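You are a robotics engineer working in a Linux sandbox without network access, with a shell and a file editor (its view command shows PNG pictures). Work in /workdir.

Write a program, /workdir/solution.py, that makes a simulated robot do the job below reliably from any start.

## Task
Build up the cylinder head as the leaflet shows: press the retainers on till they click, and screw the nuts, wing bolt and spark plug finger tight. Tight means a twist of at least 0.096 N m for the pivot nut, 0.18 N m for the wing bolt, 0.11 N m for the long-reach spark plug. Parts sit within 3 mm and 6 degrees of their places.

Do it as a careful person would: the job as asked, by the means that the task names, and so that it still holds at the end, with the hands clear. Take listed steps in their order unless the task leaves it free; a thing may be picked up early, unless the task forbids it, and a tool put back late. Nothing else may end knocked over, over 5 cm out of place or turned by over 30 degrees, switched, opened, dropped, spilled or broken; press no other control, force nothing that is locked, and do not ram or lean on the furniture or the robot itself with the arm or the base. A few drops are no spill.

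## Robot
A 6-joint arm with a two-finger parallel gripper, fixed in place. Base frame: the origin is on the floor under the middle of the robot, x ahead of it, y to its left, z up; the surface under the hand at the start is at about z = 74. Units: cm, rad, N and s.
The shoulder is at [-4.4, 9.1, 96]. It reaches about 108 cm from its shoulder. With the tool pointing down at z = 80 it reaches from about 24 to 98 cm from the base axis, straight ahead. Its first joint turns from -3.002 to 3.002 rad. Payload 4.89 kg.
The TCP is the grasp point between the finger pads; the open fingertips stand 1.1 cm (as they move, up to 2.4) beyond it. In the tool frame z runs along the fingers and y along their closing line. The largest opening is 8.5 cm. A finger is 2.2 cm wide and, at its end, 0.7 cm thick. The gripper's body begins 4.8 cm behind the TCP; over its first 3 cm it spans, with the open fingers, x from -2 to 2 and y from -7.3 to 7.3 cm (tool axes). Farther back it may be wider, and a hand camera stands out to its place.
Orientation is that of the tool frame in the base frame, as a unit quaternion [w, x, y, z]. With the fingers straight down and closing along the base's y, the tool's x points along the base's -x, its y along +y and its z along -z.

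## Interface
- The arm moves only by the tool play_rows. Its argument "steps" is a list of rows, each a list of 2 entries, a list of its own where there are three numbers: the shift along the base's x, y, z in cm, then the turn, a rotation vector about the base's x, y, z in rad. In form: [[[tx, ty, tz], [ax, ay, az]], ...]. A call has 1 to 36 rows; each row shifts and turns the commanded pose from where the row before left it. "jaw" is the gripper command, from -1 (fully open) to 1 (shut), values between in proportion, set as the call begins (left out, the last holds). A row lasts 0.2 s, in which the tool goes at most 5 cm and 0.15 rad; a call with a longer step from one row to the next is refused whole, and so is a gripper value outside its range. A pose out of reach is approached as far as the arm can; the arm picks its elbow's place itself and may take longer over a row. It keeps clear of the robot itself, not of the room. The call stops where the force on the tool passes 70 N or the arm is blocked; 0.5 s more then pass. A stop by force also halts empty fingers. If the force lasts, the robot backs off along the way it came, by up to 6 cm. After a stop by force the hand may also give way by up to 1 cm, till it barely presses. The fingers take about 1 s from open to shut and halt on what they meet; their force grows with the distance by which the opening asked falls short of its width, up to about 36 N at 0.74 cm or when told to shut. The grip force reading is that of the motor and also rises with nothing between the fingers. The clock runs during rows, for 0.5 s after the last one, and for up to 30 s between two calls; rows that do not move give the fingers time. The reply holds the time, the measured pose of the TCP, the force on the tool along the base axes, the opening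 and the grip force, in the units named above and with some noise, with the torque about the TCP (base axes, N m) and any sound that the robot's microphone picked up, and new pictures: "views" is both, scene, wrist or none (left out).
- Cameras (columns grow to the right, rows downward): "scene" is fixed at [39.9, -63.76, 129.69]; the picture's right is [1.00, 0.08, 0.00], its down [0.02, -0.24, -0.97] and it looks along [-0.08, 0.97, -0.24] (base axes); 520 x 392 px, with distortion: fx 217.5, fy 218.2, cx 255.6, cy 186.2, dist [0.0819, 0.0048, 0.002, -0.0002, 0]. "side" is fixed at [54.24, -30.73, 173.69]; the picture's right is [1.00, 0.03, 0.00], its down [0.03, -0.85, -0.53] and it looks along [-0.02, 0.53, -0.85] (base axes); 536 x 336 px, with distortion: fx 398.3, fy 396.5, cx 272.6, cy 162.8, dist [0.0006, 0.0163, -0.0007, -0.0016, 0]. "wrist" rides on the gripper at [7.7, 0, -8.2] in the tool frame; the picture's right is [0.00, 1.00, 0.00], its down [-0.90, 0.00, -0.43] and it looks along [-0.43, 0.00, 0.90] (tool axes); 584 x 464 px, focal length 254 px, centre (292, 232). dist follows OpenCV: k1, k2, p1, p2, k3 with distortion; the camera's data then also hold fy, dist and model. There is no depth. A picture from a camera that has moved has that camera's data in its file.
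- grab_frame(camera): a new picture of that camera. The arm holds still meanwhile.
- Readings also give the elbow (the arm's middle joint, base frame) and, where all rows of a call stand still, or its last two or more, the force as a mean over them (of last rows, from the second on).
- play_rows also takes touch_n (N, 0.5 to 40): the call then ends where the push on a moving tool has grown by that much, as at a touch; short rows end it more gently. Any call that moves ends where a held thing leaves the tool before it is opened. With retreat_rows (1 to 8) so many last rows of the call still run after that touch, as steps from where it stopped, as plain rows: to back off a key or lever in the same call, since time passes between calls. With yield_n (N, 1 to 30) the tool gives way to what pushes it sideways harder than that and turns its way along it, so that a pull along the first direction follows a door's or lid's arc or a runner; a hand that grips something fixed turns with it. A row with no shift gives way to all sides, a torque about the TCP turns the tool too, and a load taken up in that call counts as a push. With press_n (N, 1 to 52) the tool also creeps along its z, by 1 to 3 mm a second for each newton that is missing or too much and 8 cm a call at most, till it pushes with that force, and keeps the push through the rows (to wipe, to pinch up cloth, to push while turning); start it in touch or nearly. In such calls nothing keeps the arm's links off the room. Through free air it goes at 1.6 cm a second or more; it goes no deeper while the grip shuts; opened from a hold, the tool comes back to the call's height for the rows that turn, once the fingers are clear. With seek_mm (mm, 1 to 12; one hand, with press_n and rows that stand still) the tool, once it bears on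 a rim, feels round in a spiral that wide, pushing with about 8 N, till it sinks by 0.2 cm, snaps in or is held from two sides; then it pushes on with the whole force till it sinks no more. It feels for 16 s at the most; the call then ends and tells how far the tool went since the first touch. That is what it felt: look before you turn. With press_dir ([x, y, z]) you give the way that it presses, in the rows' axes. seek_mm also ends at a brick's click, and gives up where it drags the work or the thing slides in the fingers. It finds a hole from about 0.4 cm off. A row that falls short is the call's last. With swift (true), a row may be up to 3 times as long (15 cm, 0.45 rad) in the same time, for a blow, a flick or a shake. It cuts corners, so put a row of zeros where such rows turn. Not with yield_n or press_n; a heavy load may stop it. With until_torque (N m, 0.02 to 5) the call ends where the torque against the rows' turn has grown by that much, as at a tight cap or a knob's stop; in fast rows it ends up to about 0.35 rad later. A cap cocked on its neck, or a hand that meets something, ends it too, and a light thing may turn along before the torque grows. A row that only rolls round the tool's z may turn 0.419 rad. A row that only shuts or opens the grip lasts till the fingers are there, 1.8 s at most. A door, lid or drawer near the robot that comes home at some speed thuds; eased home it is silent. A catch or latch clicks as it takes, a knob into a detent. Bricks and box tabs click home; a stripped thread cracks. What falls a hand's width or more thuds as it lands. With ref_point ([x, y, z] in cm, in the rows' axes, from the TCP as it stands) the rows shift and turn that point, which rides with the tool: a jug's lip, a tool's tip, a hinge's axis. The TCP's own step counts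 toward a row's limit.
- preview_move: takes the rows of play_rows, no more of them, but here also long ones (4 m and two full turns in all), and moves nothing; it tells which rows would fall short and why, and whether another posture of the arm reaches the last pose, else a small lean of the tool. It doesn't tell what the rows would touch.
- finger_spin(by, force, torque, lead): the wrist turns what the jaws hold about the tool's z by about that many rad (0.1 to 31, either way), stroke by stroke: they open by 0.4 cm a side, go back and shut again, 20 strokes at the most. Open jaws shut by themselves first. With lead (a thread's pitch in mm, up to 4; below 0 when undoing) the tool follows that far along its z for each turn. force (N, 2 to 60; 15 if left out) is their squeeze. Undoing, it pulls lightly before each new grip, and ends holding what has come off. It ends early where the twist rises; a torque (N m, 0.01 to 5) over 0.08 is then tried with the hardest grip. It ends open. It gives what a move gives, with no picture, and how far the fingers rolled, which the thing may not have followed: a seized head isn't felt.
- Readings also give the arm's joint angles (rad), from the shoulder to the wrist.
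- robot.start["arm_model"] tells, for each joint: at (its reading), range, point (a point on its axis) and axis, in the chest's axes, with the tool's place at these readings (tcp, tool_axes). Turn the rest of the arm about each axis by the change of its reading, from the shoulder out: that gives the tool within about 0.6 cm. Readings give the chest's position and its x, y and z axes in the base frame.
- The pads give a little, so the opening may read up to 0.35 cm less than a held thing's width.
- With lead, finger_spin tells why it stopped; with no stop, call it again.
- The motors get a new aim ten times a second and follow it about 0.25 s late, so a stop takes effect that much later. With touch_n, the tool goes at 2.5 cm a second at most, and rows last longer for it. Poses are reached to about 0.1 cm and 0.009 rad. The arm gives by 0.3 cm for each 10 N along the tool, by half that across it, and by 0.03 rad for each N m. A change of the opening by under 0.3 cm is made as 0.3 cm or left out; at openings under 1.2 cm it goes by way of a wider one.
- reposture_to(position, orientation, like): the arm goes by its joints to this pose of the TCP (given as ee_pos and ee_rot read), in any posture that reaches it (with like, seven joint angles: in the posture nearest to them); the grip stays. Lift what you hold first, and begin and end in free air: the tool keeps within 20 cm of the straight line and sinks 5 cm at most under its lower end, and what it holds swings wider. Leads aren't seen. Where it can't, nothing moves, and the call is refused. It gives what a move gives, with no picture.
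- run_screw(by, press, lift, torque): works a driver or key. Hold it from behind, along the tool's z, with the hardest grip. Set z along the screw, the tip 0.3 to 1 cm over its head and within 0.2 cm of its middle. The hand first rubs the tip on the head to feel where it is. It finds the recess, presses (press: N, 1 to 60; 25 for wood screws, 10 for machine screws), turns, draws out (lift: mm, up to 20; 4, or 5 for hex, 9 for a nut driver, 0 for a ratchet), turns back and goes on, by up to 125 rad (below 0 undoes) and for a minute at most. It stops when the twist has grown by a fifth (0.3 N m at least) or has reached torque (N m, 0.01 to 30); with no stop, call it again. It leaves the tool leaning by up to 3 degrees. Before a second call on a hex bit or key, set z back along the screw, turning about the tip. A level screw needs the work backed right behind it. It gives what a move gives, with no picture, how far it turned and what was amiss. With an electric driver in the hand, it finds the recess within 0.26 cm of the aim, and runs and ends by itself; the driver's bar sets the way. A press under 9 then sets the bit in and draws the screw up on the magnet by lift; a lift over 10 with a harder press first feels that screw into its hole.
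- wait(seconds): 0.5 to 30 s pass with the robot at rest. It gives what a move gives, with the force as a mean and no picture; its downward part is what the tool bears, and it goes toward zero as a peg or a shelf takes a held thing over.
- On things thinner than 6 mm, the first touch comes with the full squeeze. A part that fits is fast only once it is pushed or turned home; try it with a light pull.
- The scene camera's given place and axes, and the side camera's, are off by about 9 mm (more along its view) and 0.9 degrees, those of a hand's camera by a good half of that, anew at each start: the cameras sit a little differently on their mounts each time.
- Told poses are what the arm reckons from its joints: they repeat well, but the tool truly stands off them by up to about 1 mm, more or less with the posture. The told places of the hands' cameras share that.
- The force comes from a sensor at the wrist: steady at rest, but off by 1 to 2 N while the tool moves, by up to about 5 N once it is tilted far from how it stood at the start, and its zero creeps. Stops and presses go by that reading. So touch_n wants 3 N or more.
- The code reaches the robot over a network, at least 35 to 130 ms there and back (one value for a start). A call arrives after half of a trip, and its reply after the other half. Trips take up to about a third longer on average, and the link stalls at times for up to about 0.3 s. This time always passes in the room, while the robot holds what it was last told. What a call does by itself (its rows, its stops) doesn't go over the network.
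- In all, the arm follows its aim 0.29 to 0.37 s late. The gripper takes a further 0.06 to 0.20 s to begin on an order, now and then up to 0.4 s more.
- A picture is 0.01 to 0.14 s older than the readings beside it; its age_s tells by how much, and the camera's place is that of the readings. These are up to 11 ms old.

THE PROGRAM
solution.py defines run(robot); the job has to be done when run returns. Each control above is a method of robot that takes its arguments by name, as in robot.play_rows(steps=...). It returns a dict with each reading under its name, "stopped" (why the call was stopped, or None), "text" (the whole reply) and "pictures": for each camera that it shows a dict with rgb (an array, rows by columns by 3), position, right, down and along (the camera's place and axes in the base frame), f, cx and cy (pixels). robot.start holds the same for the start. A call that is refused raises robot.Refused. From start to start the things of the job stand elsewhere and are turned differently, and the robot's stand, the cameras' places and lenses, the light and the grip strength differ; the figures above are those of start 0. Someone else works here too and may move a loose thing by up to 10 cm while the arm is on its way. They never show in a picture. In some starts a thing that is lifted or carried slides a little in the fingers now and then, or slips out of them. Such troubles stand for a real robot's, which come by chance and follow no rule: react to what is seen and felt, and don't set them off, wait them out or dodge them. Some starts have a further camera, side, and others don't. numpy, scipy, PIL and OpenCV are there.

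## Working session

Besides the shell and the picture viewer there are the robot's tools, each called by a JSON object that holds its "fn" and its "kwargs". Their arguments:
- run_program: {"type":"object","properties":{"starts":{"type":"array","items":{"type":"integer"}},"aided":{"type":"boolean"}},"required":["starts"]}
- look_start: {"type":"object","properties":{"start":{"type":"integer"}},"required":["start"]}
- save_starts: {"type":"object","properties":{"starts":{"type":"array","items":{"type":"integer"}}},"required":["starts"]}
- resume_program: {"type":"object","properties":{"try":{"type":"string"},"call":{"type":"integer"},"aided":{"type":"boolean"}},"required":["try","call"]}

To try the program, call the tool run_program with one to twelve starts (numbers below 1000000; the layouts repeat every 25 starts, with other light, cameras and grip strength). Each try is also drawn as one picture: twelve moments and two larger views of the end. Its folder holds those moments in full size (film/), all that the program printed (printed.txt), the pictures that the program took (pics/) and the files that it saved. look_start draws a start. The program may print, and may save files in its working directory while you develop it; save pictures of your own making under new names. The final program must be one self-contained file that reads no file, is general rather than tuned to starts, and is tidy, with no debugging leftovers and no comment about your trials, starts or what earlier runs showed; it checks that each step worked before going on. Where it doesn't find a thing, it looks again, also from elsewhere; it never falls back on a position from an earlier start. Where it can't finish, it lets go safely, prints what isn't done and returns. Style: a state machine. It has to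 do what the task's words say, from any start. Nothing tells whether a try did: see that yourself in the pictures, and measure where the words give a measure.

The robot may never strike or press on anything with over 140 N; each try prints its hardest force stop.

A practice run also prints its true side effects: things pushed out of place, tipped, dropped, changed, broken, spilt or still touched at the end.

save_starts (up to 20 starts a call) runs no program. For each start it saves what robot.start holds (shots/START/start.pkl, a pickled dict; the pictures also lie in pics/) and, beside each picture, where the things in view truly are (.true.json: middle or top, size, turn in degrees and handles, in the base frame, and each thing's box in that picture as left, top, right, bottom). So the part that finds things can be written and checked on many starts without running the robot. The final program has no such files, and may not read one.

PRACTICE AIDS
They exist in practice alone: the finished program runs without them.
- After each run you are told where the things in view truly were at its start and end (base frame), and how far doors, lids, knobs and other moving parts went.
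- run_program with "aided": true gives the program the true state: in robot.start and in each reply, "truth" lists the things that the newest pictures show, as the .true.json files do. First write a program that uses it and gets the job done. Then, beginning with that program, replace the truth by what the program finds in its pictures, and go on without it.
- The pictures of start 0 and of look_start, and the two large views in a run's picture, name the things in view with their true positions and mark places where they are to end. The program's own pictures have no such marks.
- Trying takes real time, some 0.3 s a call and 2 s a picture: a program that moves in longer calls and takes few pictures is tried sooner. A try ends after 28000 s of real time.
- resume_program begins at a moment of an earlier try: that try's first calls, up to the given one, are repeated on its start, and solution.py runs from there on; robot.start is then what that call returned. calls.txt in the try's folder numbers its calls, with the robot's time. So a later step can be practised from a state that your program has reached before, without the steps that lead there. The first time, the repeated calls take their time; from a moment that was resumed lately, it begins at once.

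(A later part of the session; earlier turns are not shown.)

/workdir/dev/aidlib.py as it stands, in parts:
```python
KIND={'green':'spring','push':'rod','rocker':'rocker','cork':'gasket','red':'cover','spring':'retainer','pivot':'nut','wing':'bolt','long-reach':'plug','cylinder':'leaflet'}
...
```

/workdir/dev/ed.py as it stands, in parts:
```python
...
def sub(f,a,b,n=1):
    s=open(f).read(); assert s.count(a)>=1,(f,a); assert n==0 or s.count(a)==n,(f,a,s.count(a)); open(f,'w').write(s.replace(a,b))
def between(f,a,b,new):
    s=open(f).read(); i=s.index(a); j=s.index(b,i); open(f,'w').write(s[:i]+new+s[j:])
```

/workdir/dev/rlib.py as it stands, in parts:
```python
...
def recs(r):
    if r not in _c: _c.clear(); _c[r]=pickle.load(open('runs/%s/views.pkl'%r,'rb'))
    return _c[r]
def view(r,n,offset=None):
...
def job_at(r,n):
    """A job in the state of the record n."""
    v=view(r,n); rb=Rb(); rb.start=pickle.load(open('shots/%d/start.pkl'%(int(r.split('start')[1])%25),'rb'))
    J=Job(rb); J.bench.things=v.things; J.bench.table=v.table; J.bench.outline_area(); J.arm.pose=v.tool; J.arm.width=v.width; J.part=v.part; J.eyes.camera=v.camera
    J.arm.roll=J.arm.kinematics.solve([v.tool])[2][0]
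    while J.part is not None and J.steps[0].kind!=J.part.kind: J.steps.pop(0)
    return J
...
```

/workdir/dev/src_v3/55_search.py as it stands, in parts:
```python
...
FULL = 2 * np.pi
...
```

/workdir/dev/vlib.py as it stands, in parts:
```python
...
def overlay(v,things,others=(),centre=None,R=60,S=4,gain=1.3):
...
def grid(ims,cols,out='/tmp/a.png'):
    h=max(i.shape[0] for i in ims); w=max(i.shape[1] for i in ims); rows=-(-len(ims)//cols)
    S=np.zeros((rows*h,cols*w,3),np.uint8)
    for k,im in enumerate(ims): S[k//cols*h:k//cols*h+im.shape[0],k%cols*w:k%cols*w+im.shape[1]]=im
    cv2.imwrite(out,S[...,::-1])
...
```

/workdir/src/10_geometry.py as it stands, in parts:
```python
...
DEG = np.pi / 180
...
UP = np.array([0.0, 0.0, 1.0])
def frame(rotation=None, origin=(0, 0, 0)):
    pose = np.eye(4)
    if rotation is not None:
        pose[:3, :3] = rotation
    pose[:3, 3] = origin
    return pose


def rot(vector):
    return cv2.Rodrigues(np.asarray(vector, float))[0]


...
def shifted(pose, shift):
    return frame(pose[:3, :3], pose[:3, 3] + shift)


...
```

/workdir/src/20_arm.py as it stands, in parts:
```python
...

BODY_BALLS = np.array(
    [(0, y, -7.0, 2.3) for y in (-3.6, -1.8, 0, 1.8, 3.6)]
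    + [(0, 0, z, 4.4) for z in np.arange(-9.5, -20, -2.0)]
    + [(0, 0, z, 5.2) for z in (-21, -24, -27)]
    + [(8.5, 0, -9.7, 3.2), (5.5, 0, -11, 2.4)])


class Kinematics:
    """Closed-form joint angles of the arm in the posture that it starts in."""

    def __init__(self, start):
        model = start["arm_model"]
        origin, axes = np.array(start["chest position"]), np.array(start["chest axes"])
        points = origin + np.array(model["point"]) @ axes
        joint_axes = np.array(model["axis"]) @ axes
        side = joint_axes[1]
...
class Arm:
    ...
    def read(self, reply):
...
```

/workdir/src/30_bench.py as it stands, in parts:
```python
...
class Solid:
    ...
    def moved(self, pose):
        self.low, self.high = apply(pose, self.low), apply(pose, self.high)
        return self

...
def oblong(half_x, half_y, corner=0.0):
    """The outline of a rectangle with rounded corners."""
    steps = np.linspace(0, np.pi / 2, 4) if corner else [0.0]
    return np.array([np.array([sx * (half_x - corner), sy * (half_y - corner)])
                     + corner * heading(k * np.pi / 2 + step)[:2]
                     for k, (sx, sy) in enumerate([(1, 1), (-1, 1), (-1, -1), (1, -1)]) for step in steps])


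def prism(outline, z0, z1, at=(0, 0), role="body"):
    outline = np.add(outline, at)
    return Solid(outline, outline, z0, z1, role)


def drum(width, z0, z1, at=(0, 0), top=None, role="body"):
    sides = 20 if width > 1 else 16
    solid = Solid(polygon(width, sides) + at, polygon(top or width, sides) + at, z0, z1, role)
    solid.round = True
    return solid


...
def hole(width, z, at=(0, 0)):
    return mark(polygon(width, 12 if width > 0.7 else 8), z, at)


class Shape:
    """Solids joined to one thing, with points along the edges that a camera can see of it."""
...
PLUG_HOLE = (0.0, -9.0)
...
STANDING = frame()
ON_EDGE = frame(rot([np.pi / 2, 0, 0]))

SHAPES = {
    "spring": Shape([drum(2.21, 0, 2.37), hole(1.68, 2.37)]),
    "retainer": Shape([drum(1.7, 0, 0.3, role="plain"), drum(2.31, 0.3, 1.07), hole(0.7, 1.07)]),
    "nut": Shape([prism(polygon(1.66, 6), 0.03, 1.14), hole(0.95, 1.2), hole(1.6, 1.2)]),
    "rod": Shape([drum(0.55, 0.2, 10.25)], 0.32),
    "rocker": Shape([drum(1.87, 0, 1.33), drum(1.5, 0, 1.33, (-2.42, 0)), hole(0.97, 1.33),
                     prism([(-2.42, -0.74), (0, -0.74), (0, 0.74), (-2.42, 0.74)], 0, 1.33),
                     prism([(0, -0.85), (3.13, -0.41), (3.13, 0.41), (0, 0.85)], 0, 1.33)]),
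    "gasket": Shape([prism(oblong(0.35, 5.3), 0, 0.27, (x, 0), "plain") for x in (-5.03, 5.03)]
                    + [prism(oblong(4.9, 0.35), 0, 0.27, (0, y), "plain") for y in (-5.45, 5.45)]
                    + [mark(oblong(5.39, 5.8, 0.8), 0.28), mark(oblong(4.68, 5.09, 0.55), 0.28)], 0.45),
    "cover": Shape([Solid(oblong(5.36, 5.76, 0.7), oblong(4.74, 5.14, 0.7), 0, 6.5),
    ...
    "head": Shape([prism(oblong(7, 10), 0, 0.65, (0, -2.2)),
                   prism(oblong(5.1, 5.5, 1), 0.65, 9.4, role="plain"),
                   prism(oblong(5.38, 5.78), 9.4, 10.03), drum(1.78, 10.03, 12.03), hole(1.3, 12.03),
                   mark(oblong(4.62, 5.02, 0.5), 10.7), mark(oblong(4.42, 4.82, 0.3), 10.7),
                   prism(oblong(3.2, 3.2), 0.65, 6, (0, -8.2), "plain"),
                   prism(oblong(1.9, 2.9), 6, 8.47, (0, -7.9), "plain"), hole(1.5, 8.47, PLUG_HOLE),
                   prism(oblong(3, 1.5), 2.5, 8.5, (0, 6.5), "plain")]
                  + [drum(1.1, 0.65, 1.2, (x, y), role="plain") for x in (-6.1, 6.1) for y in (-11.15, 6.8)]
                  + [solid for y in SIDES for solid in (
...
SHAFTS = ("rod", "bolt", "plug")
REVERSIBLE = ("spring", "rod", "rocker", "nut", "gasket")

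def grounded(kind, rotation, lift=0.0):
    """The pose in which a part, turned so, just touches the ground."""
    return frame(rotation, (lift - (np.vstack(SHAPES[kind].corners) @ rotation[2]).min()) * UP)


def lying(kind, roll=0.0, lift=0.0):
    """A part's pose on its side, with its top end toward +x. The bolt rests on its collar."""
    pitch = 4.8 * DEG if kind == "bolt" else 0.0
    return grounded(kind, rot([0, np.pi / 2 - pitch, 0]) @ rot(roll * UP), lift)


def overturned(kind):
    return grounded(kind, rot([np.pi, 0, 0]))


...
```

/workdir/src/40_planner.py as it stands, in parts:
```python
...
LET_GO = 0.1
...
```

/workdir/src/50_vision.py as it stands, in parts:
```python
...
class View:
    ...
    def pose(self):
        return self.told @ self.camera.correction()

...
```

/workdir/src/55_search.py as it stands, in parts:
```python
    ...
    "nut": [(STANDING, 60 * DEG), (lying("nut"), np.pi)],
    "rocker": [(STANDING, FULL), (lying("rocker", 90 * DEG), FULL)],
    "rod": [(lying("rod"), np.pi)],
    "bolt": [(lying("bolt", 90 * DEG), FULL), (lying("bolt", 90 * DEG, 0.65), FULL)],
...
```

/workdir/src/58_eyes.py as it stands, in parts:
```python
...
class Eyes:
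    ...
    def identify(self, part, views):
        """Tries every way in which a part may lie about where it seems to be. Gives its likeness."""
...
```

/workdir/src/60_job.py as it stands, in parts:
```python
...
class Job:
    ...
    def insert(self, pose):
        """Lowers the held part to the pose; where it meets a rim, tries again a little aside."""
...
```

```bash
cd /workdir && sed -n 300,600p src/60_job.py
```

```text
                       for view in views]
            eyes.find_askew(kind, changes, spot)
        self.take_stock(self.missing(), views, centre, half)
        found = [thing for thing in bench.all(kind) if thing not in known]
        if found:
            self.part = found[0]
            return State.EXAMINE
        if spot is None and not bench.loose(kind):
            raise Setback(f"the {NAMES[kind]} was not found")
        return State.CHOOSE if spot is None else State.SEARCH

    def examine(self):
        """Looks at a part from all round to see how it lies."""
        part, point = self.part, self.part.middle
        self.resume = State.CHOOSE
        yaws = azimuth(point) + np.array(sorted(ALL_ROUND, reverse=self.arm.roll < 0)) * DEG
        views = self.look_from_all(self.planner.viewpoint(self.over(part) - 7 * heading(yaw), yaw) for yaw in yaws)
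        if self.eyes.identify(part, views) < 0.28:
            self.bench.mirages.append(point)
            return self.lose(point)
        self.views = views
        return State.FETCH

    def lose(self, point):
        """Gives up the part's place. Till it is found the hand keeps well above the head, where it may lie."""
        bench, part = self.bench, self.part
        bench.things.remove(part)
        if np.hypot(*(point - bench.head.middle)[:2]) < 12 + part.shape.radius:
            cover = Shape([prism(oblong(6, 6.5), 0, STUD_TOP + 1.3 * part.shape.radius)])
            bench.unseen = [Thing("unseen", bench.head.pose, cover)]
        self.setback, self.setbacks = Setback(f"the {NAMES[part.kind]} is lost"), self.setbacks + 1
        self.part, self.held, self.lost = None, None, point
        return State.SEARCH if self.setbacks < MOST_SETBACKS else State.FINISH

    def look(self):
        """Looks from above whether the part is still where it was."""
        part = self.part
        yaw, aside = azimuth(part.middle), 12 if part.upright and part.kind in SHAFTS else 0
        self.views = [self.look_from(self.planner.viewpoint(self.over(part) - aside * heading(yaw), yaw))]
        return State.FETCH if self.eyes.confirm(part, self.views) else self.lose(part.middle)

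    def fetch(self):
        """Looks at the part from close by till the hand stands right for it, grips it and lifts it."""
        arm, part, self.resume = self.arm, self.part, State.EXAMINE
        self.bench.unseen = []
        for looks in itertools.count():
            self.plan()
            ready = shifted(self.grasp.pose, APPROACH * UP)
            if looks == 3 or looks and len(line(arm.pose, ready, 0.7)) <= 2:
                break
            self.views.append(self.look_from(ready, self.grasp.opening))
            if not self.eyes.confirm(part, self.views):
                raise Setback(f"the {NAMES[part.kind]} is not as it seemed")
        grasp = self.grasp
        self.travel(ready, grasp.opening)
        if arm.feel(shifted(grasp.pose, UP), 0.4) or arm.feel(grasp.pose, 0.15):
            if arm.pose[2, 3] > grasp.pose[2, 3] + 0.25:
                part.failed_grasps.append(grasp.pose)
                raise Setback(f"the fingers met something beside the {NAMES[part.kind]}")
            arm.slide(0.12 * UP)
        arm.set_jaws(0)
        if not max(0.2, grasp.hold.width - 0.8) < arm.width < grasp.hold.width + 0.5:
            part.failed_grasps.append(grasp.pose)
            raise Setback(f"the fingers did not close on the {NAMES[part.kind]}")
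        self.held, self.fumbles = grasp.centred(inverse(arm.pose) @ part.pose), 0
        if arm.slide(4 * UP, 0.5, touch_n=15):
            self.held = None
            raise Setback(f"the {NAMES[part.kind]} is caught")
        return State.PUT

    def put(self):
        """Carries the part over its place, lowers it in, and lets go unless it is to be turned."""
        arm, part, place = self.arm, self.part, self.place
        poses = self.planner.placements(part, self.grasp, self.held, place)
        if not poses:
            raise Setback(f"there is no room to put the {NAMES[part.kind]} down")
        self.carry(shifted(poses[0], (place.clear + HOVER) * UP) @ inverse(self.held))
        arm.sounds = []
        self.insert(poses[0])
        part.pose = shifted(poses[0], -LET_GO * UP) if place.name == "table" else poses[0]
        if place.name == "seat" and part.kind in ("nut", "plug") and self.grasp.hold.fits == "upright":
            self.start_thread()
        self.held, self.setback, part.askew = None, None, False
        arm.set_jaws(self.grasp.release)
        arm.slide(-RETREAT * arm.pose[:3, 2], 0.7)
        self.setbacks += place.name == "table"
        if self.setbacks >= MOST_SETBACKS:
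            return State.FINISH
        return {"seat": State.FASTEN, "rack": State.LOOK, "table": State.EXAMINE}[place.name]

    def insert(self, pose):
        """Lowers the held part to the pose; where it meets a rim, tries again a little aside."""
        arm, height = self.arm, self.place.entry
        self.held = self.eyes.in_hand(self.part, self.held, self.grasp.hold, isinstance(self.setback, Missed))
        axes = rot(azimuth(arm.pose[:3, 1]) * UP)
        for along, across in PROBES:
            tool = shifted(pose, axes @ (along, across, 0)) @ inverse(self.held)
            if not any(arm.feel(shifted(tool, (height + rise) * UP), rise / 2 + 0.05) for rise in (0.7, 0.3)):
                arm.feel(shifted(tool, -0.6 * UP), force=TOUCH if self.place.name == "table" else FIRM_TOUCH)
            if arm.width < 0.15:
                raise Slip("the part slipped out of the fingers")
            height = (arm.pose @ self.held)[2, 3] - pose[2, 3]
            if height < self.place.slack:
                return
            arm.slide(0.9 * UP, 0.3)
        raise Missed(f"the {NAMES[self.part.kind]} did not go into its place")

    def start_thread(self):
        """Turns the held part back and then on, under a light push, till a pull no longer lifts it."""
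        arm = self.arm
        for _ in range(3):
            yaw = azimuth(arm.pose[:3, 0])
            for end in (-STROKE_END, STROKE_END):
                arm.turn(end - arm.roll, arm.pose[:3, 3], 0.3, press_n=TOUCH)
            self.part.pose = self.part.pose @ level(0, 0, 0, azimuth(arm.pose[:3, 0]) - yaw)
            if arm.feel(shifted(arm.pose, 0.9 * UP)):
                return
            arm.feel(shifted(arm.pose, -1.4 * UP))
        raise Missed(f"the {NAMES[self.part.kind]} does not take its thread")

    def fasten(self):
        """Presses a retainer home, or screws a threaded part down."""
        self.resume, self.fast = State.CHECK, False
        if self.part.kind == "retainer":
            self.fast = self.press()
        elif self.part.kind in WRENCHES:
            for wrench in WRENCHES[self.part.kind]:
                tight = self.screw(wrench)
            self.fast = tight
        else:
            self.fast = True
        return State.CHECK

    def press(self):
        """Pushes the retainer down its stem with the fingertips. Tells whether it clicked."""
        arm = self.arm
        top = self.part.pose[:3, 3] + 1.07 * UP
        touching = frame(hand(tilt_and_yaw(arm.pose)[1]), top + fingertip(1.1) * UP)
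        arm.set_jaws(1.1)
        arm.go(shifted(touching, 1.2 * UP))
        unloaded = arm.force[2]
        arm.feel(shifted(touching, -0.5 * UP))
        while (not arm.heard("snap") and abs(arm.force[2] - unloaded) < 52
               and arm.pose[2, 3] > touching[2, 3] - 0.8):
            arm.slide(-0.25 * UP, 0.13, rest=2)
        arm.slide(6 * UP, 0.7)
        return arm.heard("snap")

    def wrench_pose(self, wrench):
        """The tool pose at which a stroke begins."""
        pose = self.part.pose
        tips = np.r_[pose[:2, 3], self.bench.table + wrench.tips]
        if wrench.tilt:
            rotation = hand(azimuth(self.bench.head.pose[:3, 1]) + wrench.stroke / 2, -wrench.tilt)
            return frame(rotation, tips + 0.55 * UP - 1.9 * rotation[:, 2])
        origin = tips + fingertip(2.0) * UP
        yaws = azimuth(pose[:3, 0]) + np.arange(0, FULL, wrench.period)
        poses = [frame(hand(yaw), origin) for yaw in yaws]
        rolls = self.arm.kinematics.solve(poses)[2]
        return poses[np.argmin(abs(rolls - (STROKE_END - wrench.stroke)) + 9 * (abs(rolls) > STROKE_END))]

    def screw(self, wrench):
        """Turns the part in strokes. Tells whether it took the wrench's twist."""
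        arm, name = self.arm, NAMES[self.part.kind]
        last = self.wrench_pose(wrench)
        rise = max(0, self.part.pose[2, 3] - self.bench.table - self.steps[0].ends) if wrench.sink else 0
        start = shifted(last, rise * UP)
        self.travel(shifted(start, 6 * UP), wrench.opening)
        if arm.feel(shifted(start, UP), 0.3) or arm.feel(start, 0.2):
            raise Setback(f"the fingers did not get round the {name}")
        unloaded = arm.twist(4)
        tight = False
        for _ in range(wrench.strokes):
            arm.set_jaws(0)
            if arm.width < 0.6 * wrench.width:
                raise Setback(f"the {name} is not on its thread")
            tight = self.wind(wrench, wrench.stroke if wrench.tilt else STROKE_END - arm.roll, unloaded)
            arm.set_jaws(wrench.opening)
            if tight:
                break
            rise = max(0, rise - wrench.sink)
            start = shifted(last, rise * UP)
            arm.turn(-wrench.stroke, self.pivot(wrench), 0.14 if wrench.tilt else 0.4)
            arm.go(start if wrench.tilt else frame(hand(tilt_and_yaw(arm.pose)[1]), start[:3, 3]))
        arm.slide(6 * UP, 0.8)
        return tight

    def pivot(self, wrench):
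        return self.part.pose[:3, 3] if wrench.tilt else self.arm.pose[:3, 3]

    def wind(self, wrench, angle, unloaded):
        """One stroke: quickly till the part resists, then bit by bit. Tells whether it is tight."""
        arm, end, careful, twist = self.arm, self.arm.roll + angle, 0, 0.0
        while end - arm.roll > 0.08:
            if not careful:
                step = 0.05 if wrench.tilt else 0.3
                careful = 6 * arm.turn(end - arm.roll, self.pivot(wrench), step, until_torque=0.06)
                continue
            arm.turn(0.035 if twist > wrench.twist / 2 else 0.06, self.pivot(wrench), 0.1)
            before, twist = twist, arm.torque - unloaded
            if min(before, twist) > wrench.twist:
                return True
            careful -= twist < 0.05
        return False

    def check(self):
        """Looks whether the part sits where it should."""
        part, step, name = self.part, self.steps[0], NAMES[self.part.kind]
        goal = shifted(part.pose, (self.bench.table + step.ends - part.pose[2, 3]) * UP)
        point = np.r_[part.middle[:2], self.bench.table + INSPECTION_HEIGHT]
        views = self.look_round(point, (-90, 0) if part.kind == "plug" else ALL_ROUND)
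        turns = (0, *TWINS.get(part.kind, ())) if part.kind in (*WRENCHES, "rocker") else (0,)
        starts = [goal @ level(0, 0, rise, turn * DEG) for turn in turns for rise in (0, 0.6)]
        if self.eyes.inspect(part, views, starts) < {"rod": 0.15, "plug": 0.25}.get(part.kind, 0.35):
            return self.lose(part.middle)
        offset = part.middle - apply(goal, part.shape.middle)
        turn = rotvec(part.pose[:3, :3] @ goal[:3, :3].T) * [1, 1, part.kind not in WRENCHES]
        in_line = np.hypot(*offset[:2]) < 0.3 and np.linalg.norm(turn) < min(3 + self.setbacks, 5) * DEG
        if in_line and part.kind in (*WRENCHES, "retainer") and not (self.fast and offset[2] < 0.4):
            part.pose, self.resume = shifted(part.pose, -offset * [1, 1, 0]), State.FASTEN
            raise Setback(f"the {name} is not fast")
        if not in_line or offset[2] > (0.9 if part.kind == "rod" else 0.3):
            self.resume = State.CHOOSE
            raise Setback(f"the {name} does not sit right")
        if part.kind != "cover":
            part.pose = goal
        part.fitted, self.setbacks, self.bench.mirages = True, 0, []
        self.head_record = self.record(views)
        self.steps.pop(0)
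        return State.CHOOSE

    def recover(self):
        """Gets the hand clear after a setback, and takes the step up again."""
        arm = self.arm
        if self.held is None:
            arm.set_jaws(max(arm.opening, arm.width + 0.8))
            arm.slide(APPROACH * UP, 0.7)
            return self.resume if self.setbacks < MOST_SETBACKS else State.FINISH
        pose = arm.pose @ self.held
        if isinstance(self.setback, Slip):
            self.held, self.resume = None, State.CHOOSE
            arm.slide(3 * UP)
            if self.setbacks >= MOST_SETBACKS:
                return State.FINISH
            if self.place.name == "seat" and gap(pose, self.place.pose) < 1.2:
                self.part.pose, self.fast = self.place.pose, False
                return State.CHECK
            return self.lose(apply(pose, self.part.shape.middle))
        arm.slide(max(2.0, self.place.pose[2, 3] + self.place.clear + HOVER - pose[2, 3]) * UP, 0.5)
        self.fumbles += 1
        return State.PUT if self.fumbles == 1 and self.setbacks < MOST_SETBACKS else State.SET_DOWN

    def set_down(self):
        """Chooses a spot on the table for a part that is to be taken afresh."""
        self.part.pose = self.arm.pose @ self.held
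        for place in self.planner.rests(self.part):
            if self.planner.placements(self.part, self.grasp, self.held, place):
                self.place = place
                break
        return State.PUT

    def finish(self):
        """Takes the hand clear, and tells what is not done."""
        if self.steps:
            print(f"Not done, as {self.setback}:", ", ".join(NAMES[step.kind] for step in self.steps))
        try:
            self.arm.slide(max(0, self.bench.table + 34 - self.arm.pose[2, 3]) * UP, 2.0)
        except Setback:
            pass
        return State.DONE


def run(robot):
    Job(robot).run()
```

```bash
cd /workdir && cat dev/ed.py dev/rlib.py dev/drop.py dev/log.py dev/story.sh dev/lg.sh; ls dev
```

```text
import re
def sub(f,a,b,n=1):
    s=open(f).read(); assert s.count(a)>=1,(f,a); assert n==0 or s.count(a)==n,(f,a,s.count(a)); open(f,'w').write(s.replace(a,b))
def between(f,a,b,new):
    s=open(f).read(); i=s.index(a); j=s.index(b,i); open(f,'w').write(s[:i]+new+s[j:])
import sys,pickle,glob,time,os; sys.path.insert(0,'dev')
for f in sorted(glob.glob('src/[1-9]*.py'))+['dev/aidlib.py']: exec(compile(open(f).read(),f,'exec'))
exec(open('dev/vlib.py').read().split("def overlay")[1].join(["def overlay",""]).split("def others")[0])
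np.set_printoptions(precision=2,suppress=True,linewidth=200)
def rundir(r): return glob.glob('runs/%s'%r)[0] if '_' in r else r
_c={}
def recs(r):
    if r not in _c: _c.clear(); _c[r]=pickle.load(open('runs/%s/views.pkl'%r,'rb'))
    return _c[r]
def view(r,n,offset=None):
    R=recs(r); d=[x for x in R if x['n']==n][0]; cam=Camera()
    for x in R:
        if x['n']<=n:
            p=x['pic']; cam.mounts.append(inverse(x['pose'])@frame(Rotation.from_matrix(np.array([p['right'],p['down'],p['along']]).T).as_matrix(),p['position']))
    p=dict(d['pic']); p['rgb']=cv2.imdecode(p['rgb'],1)
    v=View(cam,p,d['pose'],d['width']); cam.offset=d['offset'].copy() if offset is None else offset
    v.n=n; v.truth=d['truth']; v.held=d['held']; v.state=d['state']; v.table=d['table']; v.things=[]; v.part=None; v.width=d['width']
    for k,pose,fitted,me in d['things']:
        t=Thing(k,pose); t.fitted=fitted; v.things.append(t)
        if me: v.part=t
    if v.held is not None and v.part: v.part.pose=v.tool@v.held
    return v
def show(items,cols=3,R=None,S=1,all=False):
    ims=[]
    for r,n in items:
        v=view(r,n); T=v.things if all or v.part is None else [v.part]
        im=overlay(v,T,v.things,None if R is None else v.part.middle,R or 0,S,1.15)
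        cv2.putText(im,'%s #%d'%(r[-6:],n),(4,14),0,.5,(255,255,0),1); ims.append(im)
    grid(ims,cols)
def changes_at(r,n):
    """Changes of the compare state that began at call n."""
    R=recs(r); after=[]
    for d in R:
        if d['n']>n:
            if d['state']!='compare': break
            after.append(d)
    out=[]; b=Bench(after[0]['table']); V=[view(r,d['n']) for d in after]; b.things=V[0].things
    for d,v in zip(after,V):
        c=[x for x in R if x['n']<n and x['state'] in('check','survey') and np.linalg.norm(x['pose']-d['pose'])<.35]
        ok=[x for x in c if x['state']=='survey' or R[R.index(x) if 0 else [y['n'] for y in R].index(x['n'])]]
        ref=None
        for x in c[::-1]:
            nxt=[y for y in R if y['n']>x['n'] and y['state'] not in('check','survey','orient')][0]
            if x['state']=='survey' or nxt['state']=='look': ref=x; break
        st=view(r,nxt['n']); bv=view(r,ref['n'],v.camera.offset)
        if ref['state']=='survey': bv.camera=v.camera
        ch=Change(bv,st.things,v,b); ch.before=bv; out.append(ch)
    return out,b
def true_part(r,n,kind,b):
    T={}
    for d in recs(r):
        if n-12<d['n']<n+30 and d['state'] in('search','compare'):
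            for t in d['truth']:
                if KIND.get(t['name'].split()[0])==kind and all(np.linalg.norm(t['centre']-x.middle)>.7 for x in b.all(kind)): T=t
    return T
class Rb: pass
def job_at(r,n):
    """A job in the state of the record n."""
    v=view(r,n); rb=Rb(); rb.start=pickle.load(open('shots/%d/start.pkl'%(int(r.split('start')[1])%25),'rb'))
    J=Job(rb); J.bench.things=v.things; J.bench.table=v.table; J.bench.outline_area(); J.arm.pose=v.tool; J.arm.width=v.width; J.part=v.part; J.eyes.camera=v.camera
    J.arm.roll=J.arm.kinematics.solve([v.tool])[2][0]
    while J.part is not None and J.steps[0].kind!=J.part.kind: J.steps.pop(0)
    return J
def why(J,poses):
    K=J.arm.kinematics; poses=np.asarray(poses); fine,first,last,links=K.solve(poses); along=poses[:,:3,2]
    out=np.stack([np.cos(first),np.sin(first),0*first],1); side=np.cross(UP,out); w=links[:,0]-K.base
    for p,f,l,s,ww,o in zip(poses,fine,last,(side*along).sum(1),w,out): print(p[:3,3],'tilt %.0f'%np.degrees(np.arccos(-p[2,2])),f,'last %.2f side %.2f fwd %.0f reach %.1f/%.1f'%(l,s,ww@o,np.hypot(ww@o,ww[2]),K.upper+K.fore))
def nearest(J,pose,opening):
    balls=np.vstack([finger_balls(opening),BODY_BALLS]); links=J.arm.kinematics.solve([pose])[3][0]
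    P=np.vstack([apply(pose,balls[:,:3]),links]); R=np.r_[balls[:,3],np.full(len(links),ARM_RADIUS)]
    o=[(float((t.distance(P)-R).min()),t.kind,int((t.distance(P)-R).argmin())-len(P)) for t in J.bench.things]
    return ['%.2f %s ball%d'%x for x in sorted(o)[:2]],'table %.2f'%(P[:,2]-R-J.bench.table).min()

class Dropper(Dev):
    """Opens the fingers once somewhere on the way of each part, to practise the recovery."""
    def __init__(s,robot):
        super().__init__(robot); s.rng=np.random.default_rng(int(abs(np.sum(robot.start['pictures']['wrist']['rgb'][::7,::7].astype(int))))); s.dropped=set(); s.drops=[]
    def carry(s,goal):
        key=len(s.steps)
        if key in s.dropped or s.part.kind not in DROP or s.rng.random()>CHANCE: return super().carry(goal)
        s.dropped.add(key); arm=s.arm
        way=s.planner.route(goal,arm.width,[s.part],apply(s.held,s.part.points()))
        k=int(len(way)*s.rng.uniform(LATE,1.0))
        if k>2: arm.play(way[:k-1])
        try: arm.play(way[max(k-1,0):k+2],jaw=arm.jaw(arm.width+0.9),rest=3)
        except Slip: pass
        arm.rest(3,views='scene'); p=apply(arm.pose@s.held,s.part.shape.middle); H=inverse(s.bench.head.pose)
        known=[t.middle for t in s.bench.things if t is not s.part and t.kind==s.part.kind]
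        c=[x for x in s.truth if KIND.get(x['name'].split()[0])==s.part.kind and all(np.linalg.norm(x['centre']-m)>.6 for m in known)]
        s.log('DROP %s %d/%d from %s lands %s'%(s.part.kind,k,len(way),f2(apply(H,p)),[(f2(apply(H,x['centre'])),x['tilt']) for x in c]))
        raise Slip('dropped')
    def finish(s):
        if s.steps and s.resume is not State.ORIENT:
            s.log('GIVEUP %s %s'%(s.steps[0].kind,s.setback)); s.skip=s.steps.pop(0); s.setbacks=0; s.bench.mirages=[]; s.resume=State.CHOOSE
            if s.part in s.bench.things: s.part.fitted=True
            else: s.bench.things.append(Thing(s.skip.kind,level(0,0,-99))); s.bench.things[-1].fitted=True
            s.lost=s.part=None; s.bench.unseen=[]
            if s.held is not None: s.arm.set_jaws(8); s.held=None
            return State.CHOOSE
        return super().finish()
    def note(s,text): s.log('NOTE '+text)
def run(robot): Dropper(robot).run()


import pickle,time,traceback,os
np.set_printoptions(precision=2,suppress=True,linewidth=200)
def f2(v): return '('+','.join('%.2f'%x for x in np.ravel(v))+')'
class Dev(Job):
    def __init__(s,robot):
        super().__init__(robot)
        s.out=open('log.txt','w'); s.n=0; s.truth=[]; s.saved=[]; s.notes=[]
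        arm,eyes=s.arm,s.eyes
        if ONLY: s.steps=[x for x in s.steps if x.kind in ONLY]
        call=arm.call
        def logged(rows,**o):
            s.n+=1
            try: return call(rows,**o)
            finally:
                r=arm.reply
                if 'views' in o:
                    new=r.get('truth',[]); s.truth=new+[x for x in s.truth if s.state in('search','examine') and all(np.linalg.norm(np.subtract(x['centre'],y['centre']))>.3 for y in new)]
                s.out.write('    #%d t%.0f n%d %s p%s w%.2f f%s tq%.2f r%.2f %s %s\n'%(s.n,r['t'],len(rows),o or '',f2(arm.pose[:3,3]),arm.width,f2(arm.force),r['torque'][2],arm.roll,(r['stopped'] or '')[:45],[l for l in r['text'].splitlines() if l.startswith('heard')] or ''))
                if 'heard' in r['text'] and 'snap' not in r['text']: s.note([l for l in r['text'].splitlines() if l.startswith('heard')][0])
        arm.call=logged
        snap=eyes.snap
        def snapped():
            v=snap(); v.n=s.n
            s.saved.append(dict(n=s.n,state=s.state,pic={k:(cv2.imencode('.jpg',x,[cv2.IMWRITE_JPEG_QUALITY,97,cv2.IMWRITE_JPEG_SAMPLING_FACTOR,cv2.IMWRITE_JPEG_SAMPLING_FACTOR_444])[1] if k=='rgb' else x) for k,x in arm.reply['pictures']['wrist'].items()},pose=arm.pose.copy(),width=arm.width,truth=s.truth,offset=eyes.camera.offset.copy(),table=s.bench.table,
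                things=[(t.kind,t.pose.copy(),t.fitted,t is s.part) for t in s.bench.things],held=None if s.held is None else s.held.copy()))
            return v
        eyes.snap=snapped
        ih=eyes.in_hand
        def in_hand(part,held,*a):
            new=ih(part,held,*a); d=new[:3,3]-held[:3,3]
            s.log('HAND %s change%s rot%s prior-err %s err %s'%(part.kind,f2(d),f2(rotvec(new[:3,:3]@held[:3,:3].T)/DEG),s.err(Thing(part.kind,arm.pose@held),arm.pose),s.err(Thing(part.kind,arm.pose@new),arm.pose)))
            return new
        eyes.in_hand=in_hand
        cf=eyes.confirm
        def confirm(t,views):
            m=t.middle; ok=cf(t,views)
            s.log('CONF %s %s like %.2f moved%s err %s'%(t.kind,ok,likeness(outlines(t,views[-1:],s.bench.things),t.pose[None])[0],f2(t.middle-m),s.err(t)))
            return ok
        eyes.confirm=confirm
        fa=eyes.find_askew
        def find_askew(kind,ch,c):
            n=len(s.bench.things); fa(kind,ch,c); t=s.bench.things[-1]
            s.log('ASKEW '+('%.2f err %s'%(eyes.merit(t,eyes.best_views(t,[x.view for x in ch])),s.err(t)) if len(s.bench.things)>n else 'none'))
        eyes.find_askew=find_askew
        idf=eyes.identify
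        def identify(t,views):
            l=idf(t,views); s.log('IDENT #%d %.2f %s err %s'%(s.n,l,'askew' if t.askew else '',s.err(t))); return l
        eyes.identify=identify
        ins=eyes.inspect
        def inspect(t,views,starts):
            p=starts[0]; l=ins(t,views,starts); H=s.bench.head.pose
            s.log('INSP %s like %.2f off%s rot%s err %s truth %s'%(t.kind,l,f2((t.pose[:3,3]-p[:3,3])@H[:3,:3]),f2(rotvec(t.pose[:3,:3]@p[:3,:3].T)/DEG),s.err(t),s.raw(t)))
            return l
        eyes.inspect=inspect
    def match(s,t):
        c=[x for x in s.truth if KIND.get(x['name'].split()[0])==t.kind]
        return min(c,key=lambda x:np.linalg.norm(np.array(x['centre'])-t.middle)) if c else None
    def raw(s,t):
        x=s.match(t)
        return x and '%s y%.0f t%.0f'%(x['centre'],x['yaw'],x['tilt'])
    def err(s,t,tool=None):
        x=s.match(t)
        if not x: return '-'
        m=t.shape.middle.copy()
        if t.kind=='rocker': m[0]=0.05
        d=apply(t.pose,m)-x['centre']
        if tool is not None: d=d@tool[:3,:3]
        return '%s tilt %.0f/%.0f'%(f2(d),np.degrees(np.arccos(np.clip(t.pose[2,2],-1,1))),x['tilt'])
    def log(s,text): s.out.write(text+'\n'); s.out.flush()
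    def note(s,text): s.log('NOTE '+text); s.notes.append('#%d %s'%(s.n,text.replace('the ','')[:60]))
    def plan(s):
        t0=time.process_time(); super().plan(); g=s.grasp
        s.log('PLAN %s -> %s hold %d tilt %.0f open %.1f cost %.1f cpu %.1f'%(s.part.kind,s.place.name,HOLDS[s.part.kind].index(g.hold),np.degrees(np.arccos(-g.pose[2,2])),g.opening,g.cost,time.process_time()-t0))
    def insert(s,pose):
        n=s.n
        try: super().insert(pose)
        finally:
            if s.held is not None:
                d=(s.arm.pose@s.held)[:3,3]-pose[:3,3]
                s.log('INS %s %s calls %d d%s'%(s.part.kind,s.place.name,s.n-n,f2(d)))
                if s.n-n>9: s.notes.append('%s/%s %d calls'%(s.part.kind,s.place.name,s.n-n))
    def take_stock(s,kinds,views,*a):
        before=list(s.bench.things); super().take_stock(kinds,views,*a)
        if kinds: s.log('STOCK '+'; '.join('%s %.2f %s'%(t.kind,s.eyes.merit(t,s.eyes.best_views(t,views)) if t.kind!='stand' else 0,f2(t.middle)) for t in s.bench.things if t not in before)+' MISSING %s'%s.missing())
    def feel_table(s):
        z=s.bench.table; super().feel_table(); s.log('TABLE %.2f -> %.2f head %s yaw %.2f cam %s'%(z,s.bench.table,f2(s.bench.head.pose[:3,3]),azimuth(s.bench.head.pose[:3,0])/DEG,f2(s.eyes.camera.offset*[1,1,1,57,57,57])))
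    def run(s):
        for st in State:
            name=st.name.lower()
            if hasattr(s,name):
                def wrapped(f=getattr(s,name),name=name):
                    s.state=name; s.truth=[] if name in('search','examine') else s.truth; s.log('== %s #%d %s cpu %.0f'%(name,s.n,s.steps[0].kind if s.steps else '',time.process_time()))
                    if name=='search': s.note('search '+s.steps[0].kind)
                    try: return f()
                    except Setback as e: s.note('%s(%s): %s'%(name,s.steps[0].kind if s.steps else '',e)); raise
                setattr(s,name,wrapped)
        try: super().run()
        except Exception: traceback.print_exc(limit=-3); s.log(traceback.format_exc())
        finally:
            s.log('END '+'; '.join('%s %s y%.0f t%.0f'%(x['name'],x['centre'],x['yaw'],x['tilt']) for x in s.truth)); pickle.dump(s.saved,open('views.pkl','wb')); s.out.close()
            print('left',len(s.steps),'calls',s.n,'cpu %.0f'%time.process_time(),'|',' | '.join(s.notes)[:420])
def run(robot): Dev(robot).run()
#!/bin/bash
# story.sh run... : the events round drops and setbacks
for r in "$@"; do echo "--- $r"; awk '/^(DROP|NOTE)/{on=1} on&&/^(DROP|NOTE|STOCK|PLAN|INS |GIVEUP|INSP|CONF .* False|ASKEW|IDENT|Traceback|.*Error)/{print} /^INSP/{on=0}' /workdir/runs/*$r/log.txt | grep -v "heard: thud\|NOTE search" | sed 's/ cpu [0-9.]*//; s/ open [0-9.]*//; s/ MISSING//; s/ rot(.*//; s/ calls//; s/\(\.[0-9]\)[0-9]/\1/g; s/the //g' | uniq | cut -c1-${W:-110} | tr '\n' '|' | sed 's/|DROP/\nDROP/g; s/|/ | /g'; echo; done
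#!/bin/bash
# lg.sh run from to [width] : log lines between two calls
awk -v a=$2 -v b=$3 '/^    #/{n=substr($1,2)+0} n>=a&&n<=b' /workdir/runs/*$1/log.txt | sed "s/^    //; s/'//g; s/stopped in row/STOP/; s/touch_n: 4.0/T/; s/{views: wrist}/V/; s/{jaw: \(-\?[0-9]\.[0-9]\)[0-9]*}/J\1/" | cut -c1-${4:-150}
aidlib.py
ba.py
build.sh
cal_test.py
collect.py
crops.py
dims.py
drop.py
ed.py
fall_test.py
find_test.py
hands.py
hlib.py
lay.py
lg.sh
log.py
m1.py
m2.py
m3.py
m4.py
old_bench.py
orth.py
plan_test.py
pr.sh
probes.py
rlib.py
sol_033.py
src_v0
src_v1
src_v2
src_v3
story.sh
tools.py
vlib.py
x1.py
x10.py
x11.py
x12.py
x2.py
x20.py
x3.py
x4.py
x5.py
x6.py
x7.py
x8.py
x9.py
x_head.py
xbase.py
```

```bash
cd /workdir && cat dev/aidlib.py dev/plan_test.py dev/fall_test.py; ls runs | tail -30
```

```text
KIND={'green':'spring','push':'rod','rocker':'rocker','cork':'gasket','red':'cover','spring':'retainer','pivot':'nut','wing':'bolt','long-reach':'plug','cylinder':'leaflet'}
def truth_thing(t):
    kind=KIND[t['name'].split()[0]]; c=np.array(t['centre'],float); yaw=t['yaw']*DEG; tilt=t['tilt']*DEG
    if kind=='leaflet':
        a=yaw+np.pi/2
        return Thing(kind,frame(rot(a*UP)@rot([0,-LEAFLET_SLOPE,0]),np.r_[c[:2],74]-9.65*heading(a)))
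    if kind in('bolt','plug'): R=rot(yaw*UP)@rot([tilt,0,0])
    elif t['tilt']>20: R=rot(yaw*UP)@rot([tilt,0,0])
    elif kind in('rocker','gasket','cover'): R=rot((yaw+np.pi/2)*UP)
    else: R=rot(yaw*UP)
    th=Thing(kind,frame(R,c))
    mid=th.shape.middle.copy()
    if kind=='rocker': mid[0]=0.05
    th.pose=frame(R,c-R@mid)
    if th.upright and abs(th.pose[2,3]-74)<0.12: th.pose[2,3]=74
    return th
def fixtures(things):
    rods=[t for t in things if t['name']=='push rod']
    a=(rods[0]['yaw']+90)*DEG; R=rot(a*UP)
    r1=max([R.T@np.array(t['centre']) for t in rods],key=lambda v:v[1])
    H=frame(R,np.r_[(R@(r1-[8,-22,0]))[:2],74])
    return [Thing('head',H),Thing('rack',H@level(8,-29.4,0)),Thing('stand',H@level(-7,21,0))]
import sys,time,pickle; sys.path.insert(0,'dev')
import glob
for f in sorted(glob.glob('src/[1-9]*.py'))+['dev/aidlib.py']: exec(compile(open(f).read(),f,'exec'))
from m3 import truth
class Rb: pass
def setup(i):
    rb=Rb(); rb.start=pickle.load(open(f'shots/{i}/start.pkl','rb'))
    J=Job(rb); b=J.bench; T=truth(i)
    b.things=fixtures(T)+[truth_thing(t) for t in T]
    if not b.all('leaflet'): b.things.append(Thing('leaflet',b.head.pose@level(20.2,-2,0)@frame(rot([0,-LEAFLET_SLOPE,0]))))
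    b.outline_area(); return J
if __name__=='__main__':
  for i in range(int(sys.argv[1]),int(sys.argv[2])):
    J=setup(i); b=J.bench; out=[]; t0=time.time()
    while J.steps:
        st=J.steps[0]
        if J.choose() is State.SEARCH: out.append('MISSING '+st.kind); J.steps.pop(0); continue
        p=J.part; hist=[]
        for k in range(4):
            try: J.plan()
            except Setback as e: hist.append('NONE'); break
            g=J.grasp; held=inverse(g.pose)@p.pose
            pose=J.planner.placements(p,g,held,J.place)[0]
            J.arm.pose=shifted(g.pose,4*UP); J.arm.width=g.hold.width
            try: J.planner.route(shifted(pose,(J.place.clear+HOVER)*UP)@inverse(held),g.hold.width,[p],apply(held,p.points()))
            except Setback: hist.append('NOROUTE')
            room=J.planner.room([pose@inverse(held)],g.release,[p],[(0,0)])[0]
            hist.append('%s(h%d t%.0f c%.1f%s)'%(J.place.name,HOLDS[p.kind].index(g.hold),np.degrees(np.arccos(-g.pose[2,2])),g.cost,' room%.2f'%room if room<.35 else ''))
            p.pose=pose if J.place.name!='table' else shifted(pose,-.4*UP)
            if J.place.name=='seat': break
        if len(hist)>1 or 'NO' in ''.join(hist) or 'room' in ''.join(hist): out.append(p.kind+':'+'>'.join(hist))
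        p.pose=b.head.pose@level(*st.at,st.ends); p.fitted=True; J.steps.pop(0)
    print(i,'%.1fs'%(time.time()-t0),out,flush=True)
# offline planning from fallen poses: fall_test.py layout n [kinds]
exec(open('dev/plan_test.py').read().split("if __name__")[0])
rng=np.random.default_rng(int(sys.argv[1]))
FL=frame(rot([np.pi,0,0]))
def down(kind,p): return shifted(p,-apply(p,np.vstack(SHAPES[kind].corners))[:,2].min()*UP)
POSES={'spring':[lying('spring')],'retainer':[lying('retainer'),down('retainer',FL)],'nut':[lying('nut'),lying('nut',30*DEG)],'rod':[lying('rod')],'rocker':[lying('rocker',90*DEG)],'gasket':[level(0,0,0)],'cover':[lying('cover'),lying('cover',90*DEG),down('cover',FL)],'bolt':[lying('bolt',90*DEG)],'plug':[lying('plug')]}
J=setup(int(sys.argv[1])); b=J.bench; done=set()
while J.steps:
    st=J.steps[0]; J.choose(); p=J.part
    if st.kind not in done and (len(sys.argv)<4 or st.kind in sys.argv[3]):
      for pi,rest in enumerate(POSES[st.kind]):
        res=collections.Counter(); t0=time.time()
        for k in range(int(sys.argv[2])):
            while True:
                p.pose=b.head.pose@level(rng.uniform(-25,15),rng.uniform(-30,20),0,rng.uniform(0,7))@rest
                if b.distance(apply(p.pose,p.points()),[p]).min()>0.1: break
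            hist=[]; at=apply(inverse(b.head.pose),p.middle)[:2].round(0)
            for k in range(4):
                try: J.plan()
                except Setback as e: hist.append('NONE%s'%at); break
                g=J.grasp; held=inverse(g.pose)@p.pose
                pose=J.planner.placements(p,g,held,J.place)[0]
                J.arm.pose=shifted(g.pose,4*UP); J.arm.width=g.hold.width; goal=shifted(pose,(J.place.clear+HOVER)*UP)@inverse(held)
                try: J.planner.route(goal,g.hold.width,[p],apply(held,p.points()))
                except Setback: hist.append('NOROUTE')
                hist.append('%s(h%d %.0f/%.0f)'%(J.place.name[0],HOLDS[p.kind].index(g.hold),np.degrees(np.arccos(-g.pose[2,2])),np.degrees(np.arccos(-goal[2,2]))))
                p.pose=pose if J.place.name!='table' else shifted(pose,-LET_GO*UP)
                if J.place.name=='seat': break
            res['>'.join(hist).replace('s(h0 0/0)','S').replace('s(h1 0/0)','S')]+=1
        print(st.kind,pi,'%.0fs'%(time.time()-t0),dict(res),flush=True)
    done.add(st.kind); p.pose=b.head.pose@level(*st.at,st.ends); p.fitted=True; J.steps.pop(0)
032_start213
032_start214
032_start222
032_start224
033_start302
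033_start306
033_start307
033_start311
033_start312
033_start315
033_start316
033_start317
033_start318
033_start319
033_start320
033_start321
034_start400
034_start401
034_start403
034_start404
035_start500
035_start501
035_start503
035_start504
035_start508
035_start509
036_start508
037_start508
038_start508
039_start508
```

```bash
cd /workdir && mkdir -p dev/src_v4 && cp src/*.py dev/src_v4/ && python - <<'EOF'
exec(open('dev/ed.py').read())
f='src/20_arm.py'
between(f,'BODY_BALLS = np.array(','class Kinematics','''BODY_BALLS = np.array(
    [(0, y, -7.0, 2.3) for y in (-3.6, -1.8, 0, 1.8, 3.6)]
    + [(0, 0, z, 4.45) for z in np.arange(-9.5, -20, -2.0)]
    + [(-3.3, y, z, 2.05) for y in (-1.8, 0, 1.8) for z in (-9.8, -11.5)]
    + [(0, y, z, 2.2) for y in (-3.8, 3.8) for z in (-13, -15.2)]
    + [(0, 0, z, 5.2) for z in (-21, -24, -27)]
    + [(8.5, 0, -9.7, 3.2), (5.5, 0, -11, 2.4)])


''')
f='src/30_bench.py'
sub(f,'prism(oblong(5.1, 5.5, 1), 0.65, 9.4, role="plain")','prism(oblong(5.2, 5.6, 1), 0.65, 9.4, role="plain")')
sub(f,'''                   prism(oblong(3.2, 3.2), 0.65, 6, (0, -8.2), "plain"),
                   prism(oblong(1.9, 2.9), 6, 8.47, (0, -7.9), "plain"), hole(1.5, 8.47, PLUG_HOLE),
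                   prism(oblong(3, 1.5), 2.5, 8.5, (0, 6.5), "plain")]
''','''                   prism(oblong(2, 2.65), 0.65, 4.4, (0, -7.65), "plain"),
                   prism(oblong(3.6, 3.4), 4.4, 7.7, (0, -8.4), "plain"),
                   prism(oblong(1.9, 2.9), 7.7, 8.47, (0, -7.9), "plain"), hole(1.5, 8.47, PLUG_HOLE),
                   prism(oblong(3.1, 1.5), 4.7, 9.3, (0, 6.5), "plain")]
''')
sub('dev/plan_test.py',"shifted(pose,-.4*UP)","shifted(pose,-LET_GO*UP)")
EOF
(python dev/plan_test.py 0 13 > /tmp/p1.txt 2>&1 & python dev/plan_test.py 13 25 > /tmp/p2.txt 2>&1; wait); cat /tmp/p1.txt /tmp/p2.txt
```

```text
0 14.7s ['rocker:table(h0 t24 c1.6)>seat(h0 t0 c0.0)', 'rocker:table(h0 t12 c0.8)>seat(h0 t0 c0.0)', 'bolt:table(h1 t0 c0.2)>seat(h1 t45 c0.0)']
1 16.3s ['retainer:table(h0 t12 c0.8)>seat(h0 t0 c0.0)', 'rocker:table(h0 t24 c1.6)>seat(h0 t0 c0.0)', 'bolt:table(h2 t22 c5.0)>seat(h1 t45 c0.0)']
2 12.5s ['bolt:table(h1 t0 c0.2)>seat(h1 t45 c0.0)']
3 12.6s ['plug:table(h4 t22 c3.8)>seat(h1 t45 c0.0)']
4 11.6s ['plug:table(h0 t0 c3.9)>seat(h1 t45 c0.0)']
5 11.7s ['bolt:table(h2 t22 c5.0)>seat(h1 t45 c0.0)']
6 11.8s ['rocker:table(h0 t12 c0.8)>seat(h0 t0 c0.0)']
7 11.5s []
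8 11.0s ['bolt:rack(h2 t38 c0.5)>seat(h0 t0 c0.0)']
9 13.3s ['rocker:table(h0 t0 c0.0)>seat(h0 t0 c0.0)', 'bolt:table(h4 t0 c0.8)>seat(h1 t45 c0.0)', 'plug:table(h1 t0 c0.2)>seat(h1 t45 c0.0)']
10 11.6s ['plug:table(h5 t0 c1.0)>seat(h1 t45 c0.0)']
11 11.8s []
12 11.0s ['rocker:table(h3 t0 c0.8)>seat(h0 t0 c0.0)', 'nut:table(h3 t0 c0.9)>seat(h0 t0 c0.0)']
13 15.3s ['plug:table(h1 t0 c0.2)>seat(h1 t45 c0.0)']
14 13.6s ['rocker:table(h3 t0 c2.5)>seat(h0 t0 c0.0)', 'bolt:table(h1 t0 c0.2)>rack(h2 t38 c0.5)>seat(h0 t0 c0.0)']
15 11.3s ['rocker:table(h0 t24 c1.6)>seat(h0 t0 c0.0)']
16 11.3s []
17 12.3s ['rocker:table(h3 t0 c0.9)>seat(h0 t0 c0.0)', 'plug:table(h1 t0 c0.2)>seat(h1 t45 c0.0)']
18 11.2s ['retainer:table(h0 t12 c0.8)>seat(h0 t0 c0.0)']
19 11.1s ['spring:table(h0 t12 c0.8)>seat(h0 t0 c0.0)']
20 11.2s []
21 13.3s ['retainer:table(h0 t12 c0.8)>seat(h0 t0 c0.0)', 'nut:table(h0 t12 c0.8)>seat(h1 t0 c0.0)', 'bolt:table(h1 t0 c0.2)>seat(h1 t45 c0.0)']
22 11.7s ['bolt:table(h4 t0 c0.8)>rack(h2 t45 c0.4)>seat(h0 t0 c0.0)']
23 11.4s ['plug:table(h4 t0 c0.8)>seat(h1 t45 c0.0)']
24 10.4s ['bolt:table(h2 t12 c2.0)>seat(h1 t45 c0.0)']
```

```bash
cd /workdir && python - <<'EOF'
exec(open('dev/ed.py').read())
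f='src/30_bench.py'
sub(f,'''ON_EDGE = frame(rot([np.pi / 2, 0, 0]))
''','''ON_EDGE = frame(rot([np.pi / 2, 0, 0]))
FLIPPED = frame(rot([np.pi, 0, 0]))
''')
sub(f,'''    "retainer": Shape([drum(1.7, 0, 0.3, role="plain"), drum(2.31, 0.3, 1.07), hole(0.7, 1.07)]),
''','''    "retainer": Shape([drum(1.55, 0, 0.3), drum(2.31, 0.3, 1.07), hole(0.7, 1.07), hole(0.7, 0).moved(FLIPPED)]),
''')
between(f,'    "rocker": Shape(','    "gasket": Shape','''    "rocker": Shape([drum(1.87, 0, 1.33), drum(1.5, 0, 1.33, (-2.42, 0)), hole(0.97, 1.33),
                     prism([(-2.42, -0.74), (0, -0.74), (0, 0.74), (-2.42, 0.74)], 0.47, 1.33),
                     prism([(0, -0.85), (3.13, -0.41), (3.13, 0.41), (0, 0.85)], 0.47, 1.33),
                     prism(oblong(0.35, 0.3), 0, 0.47, (2.6, 0)),
                     hole(0.97, 0).moved(FLIPPED), hole(0.9, 0, (-2.42, 0)).moved(FLIPPED)]),
''')
sub(f,'REVERSIBLE = ("spring", "rod", "rocker", "nut", "gasket")','REVERSIBLE = ("spring", "rod", "nut", "gasket")')
sub(f,'''    return grounded(kind, rot([np.pi, 0, 0]))''','''    return grounded(kind, FLIPPED[:3, :3])''')
sub('src/55_search.py','''    "rocker": [(STANDING, FULL), (lying("rocker", 90 * DEG), FULL)],
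''','''    "rocker": [(STANDING, FULL), (overturned("rocker"), FULL),
               (lying("rocker", 90 * DEG), FULL), (lying("rocker", -90 * DEG), FULL)],
''')
EOF
sed -n '/def overlay/,/def others/p' dev/vlib.py
cat > dev/id_test.py <<'EOF'
exec(open('dev/rlib.py').read())
def exam(r,n):
    R=recs(r); k=[i for i,d in enumerate(R) if d['n']==n][0]; ns=[]
    while R[k]['state']=='examine': ns.insert(0,R[k]['n']); k-=1
    J=job_at(r,n); V=[view(r,m) for m in ns]
    for v in V: v.camera=J.eyes.camera
    return J,V
def true(J,V):
    c=[x for v in V for x in v.truth if KIND.get(x['name'].split()[0])==J.part.kind]
    return min(c,key=lambda x:np.linalg.norm(np.array(x['centre'])-J.part.middle)) if c else None
if __name__=='__main__':
    ims=[]
    for a in sys.argv[1:]:
        r,n=a.split('#'); r=os.path.basename(glob.glob('runs/0%s_start%s'%tuple(r.split('_')))[0]); J,V=exam(r,int(n)); t0=time.time()
        s=J.eyes.identify(J.part,V); p=J.part; x=true(J,V)
        print(a,p.kind,'%.2f'%s,p.askew,'tilt %.0f'%np.degrees(np.arccos(p.pose[2,2])),x and (x['tilt'],p.middle-x['centre']),'%.0fs'%(time.time()-t0))
        for v in V[:4]: ims.append(overlay(v,[p],J.bench.things,p.middle,int(18+10*p.shape.radius),220/2/int(18+10*p.shape.radius),1.15))
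    ims=[cv2.resize(i,(220,220)) for i in ims]
    grid(ims,8)
EOF
python dev/id_test.py 35_500#683 35_501#611 35_501#563 35_509#558 35_503#239 35_501#243 35_509#238
```

```text
def overlay(v,things,others=(),centre=None,R=60,S=4,gain=1.3):
    if centre is None: im=v.rgb; o=np.zeros(2)
    else:
        c=np.round(v.project(centre)); o=c-R
        im=cv2.getRectSubPix(v.rgb,(2*R+1,2*R+1),tuple(map(float,c)))
    im=np.clip(cv2.resize(im,None,fx=S,fy=S,interpolation=cv2.INTER_CUBIC)*gain,0,255).astype(np.uint8)
    for t in things:
        ol=Outline(t,v,[x for x in others if x is not t])
        for p in (v.project(apply(t.pose,ol.points))-o+.5)*S-.5:
            cv2.circle(im,(int(round(p[0])),int(round(p[1]))),1 if S>1.5 else 0,(0,255,255),-1)
    return im
def grid(ims,cols,out='/tmp/a.png'):
    h=max(i.shape[0] for i in ims); w=max(i.shape[1] for i in ims); rows=-(-len(ims)//cols)
    S=np.zeros((rows*h,cols*w,3),np.uint8)
    for k,im in enumerate(ims): S[k//cols*h:k//cols*h+im.shape[0],k%cols*w:k%cols*w+im.shape[1]]=im
    cv2.imwrite(out,S[...,::-1])
def others(things,t): return [x for x in things if x is not t]
35_500#683 rocker 0.49 False tilt 0 (179, array([ 0.1 , -0.09, -0.09])) 1s
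35_501#611 rocker 0.70 False tilt 0 (0, array([ 0.05,  0.06, -0.07])) 1s
35_501#563 rocker 0.46 False tilt 73 (90, array([0.14, 0.09, 0.04])) 1s
35_509#558 rocker 0.45 False tilt 0 (90, array([ 0.  , -0.16, -0.21])) 1s
35_503#239 retainer 0.61 False tilt 0 (0, array([-0.02,  0.1 ,  0.02])) 0s
35_501#243 retainer 0.76 False tilt 0 (0, array([0.  , 0.04, 0.02])) 1s
35_509#238 retainer 0.68 False tilt 0 (180, array([-0.04, -0.14,  0.03])) 0s
```

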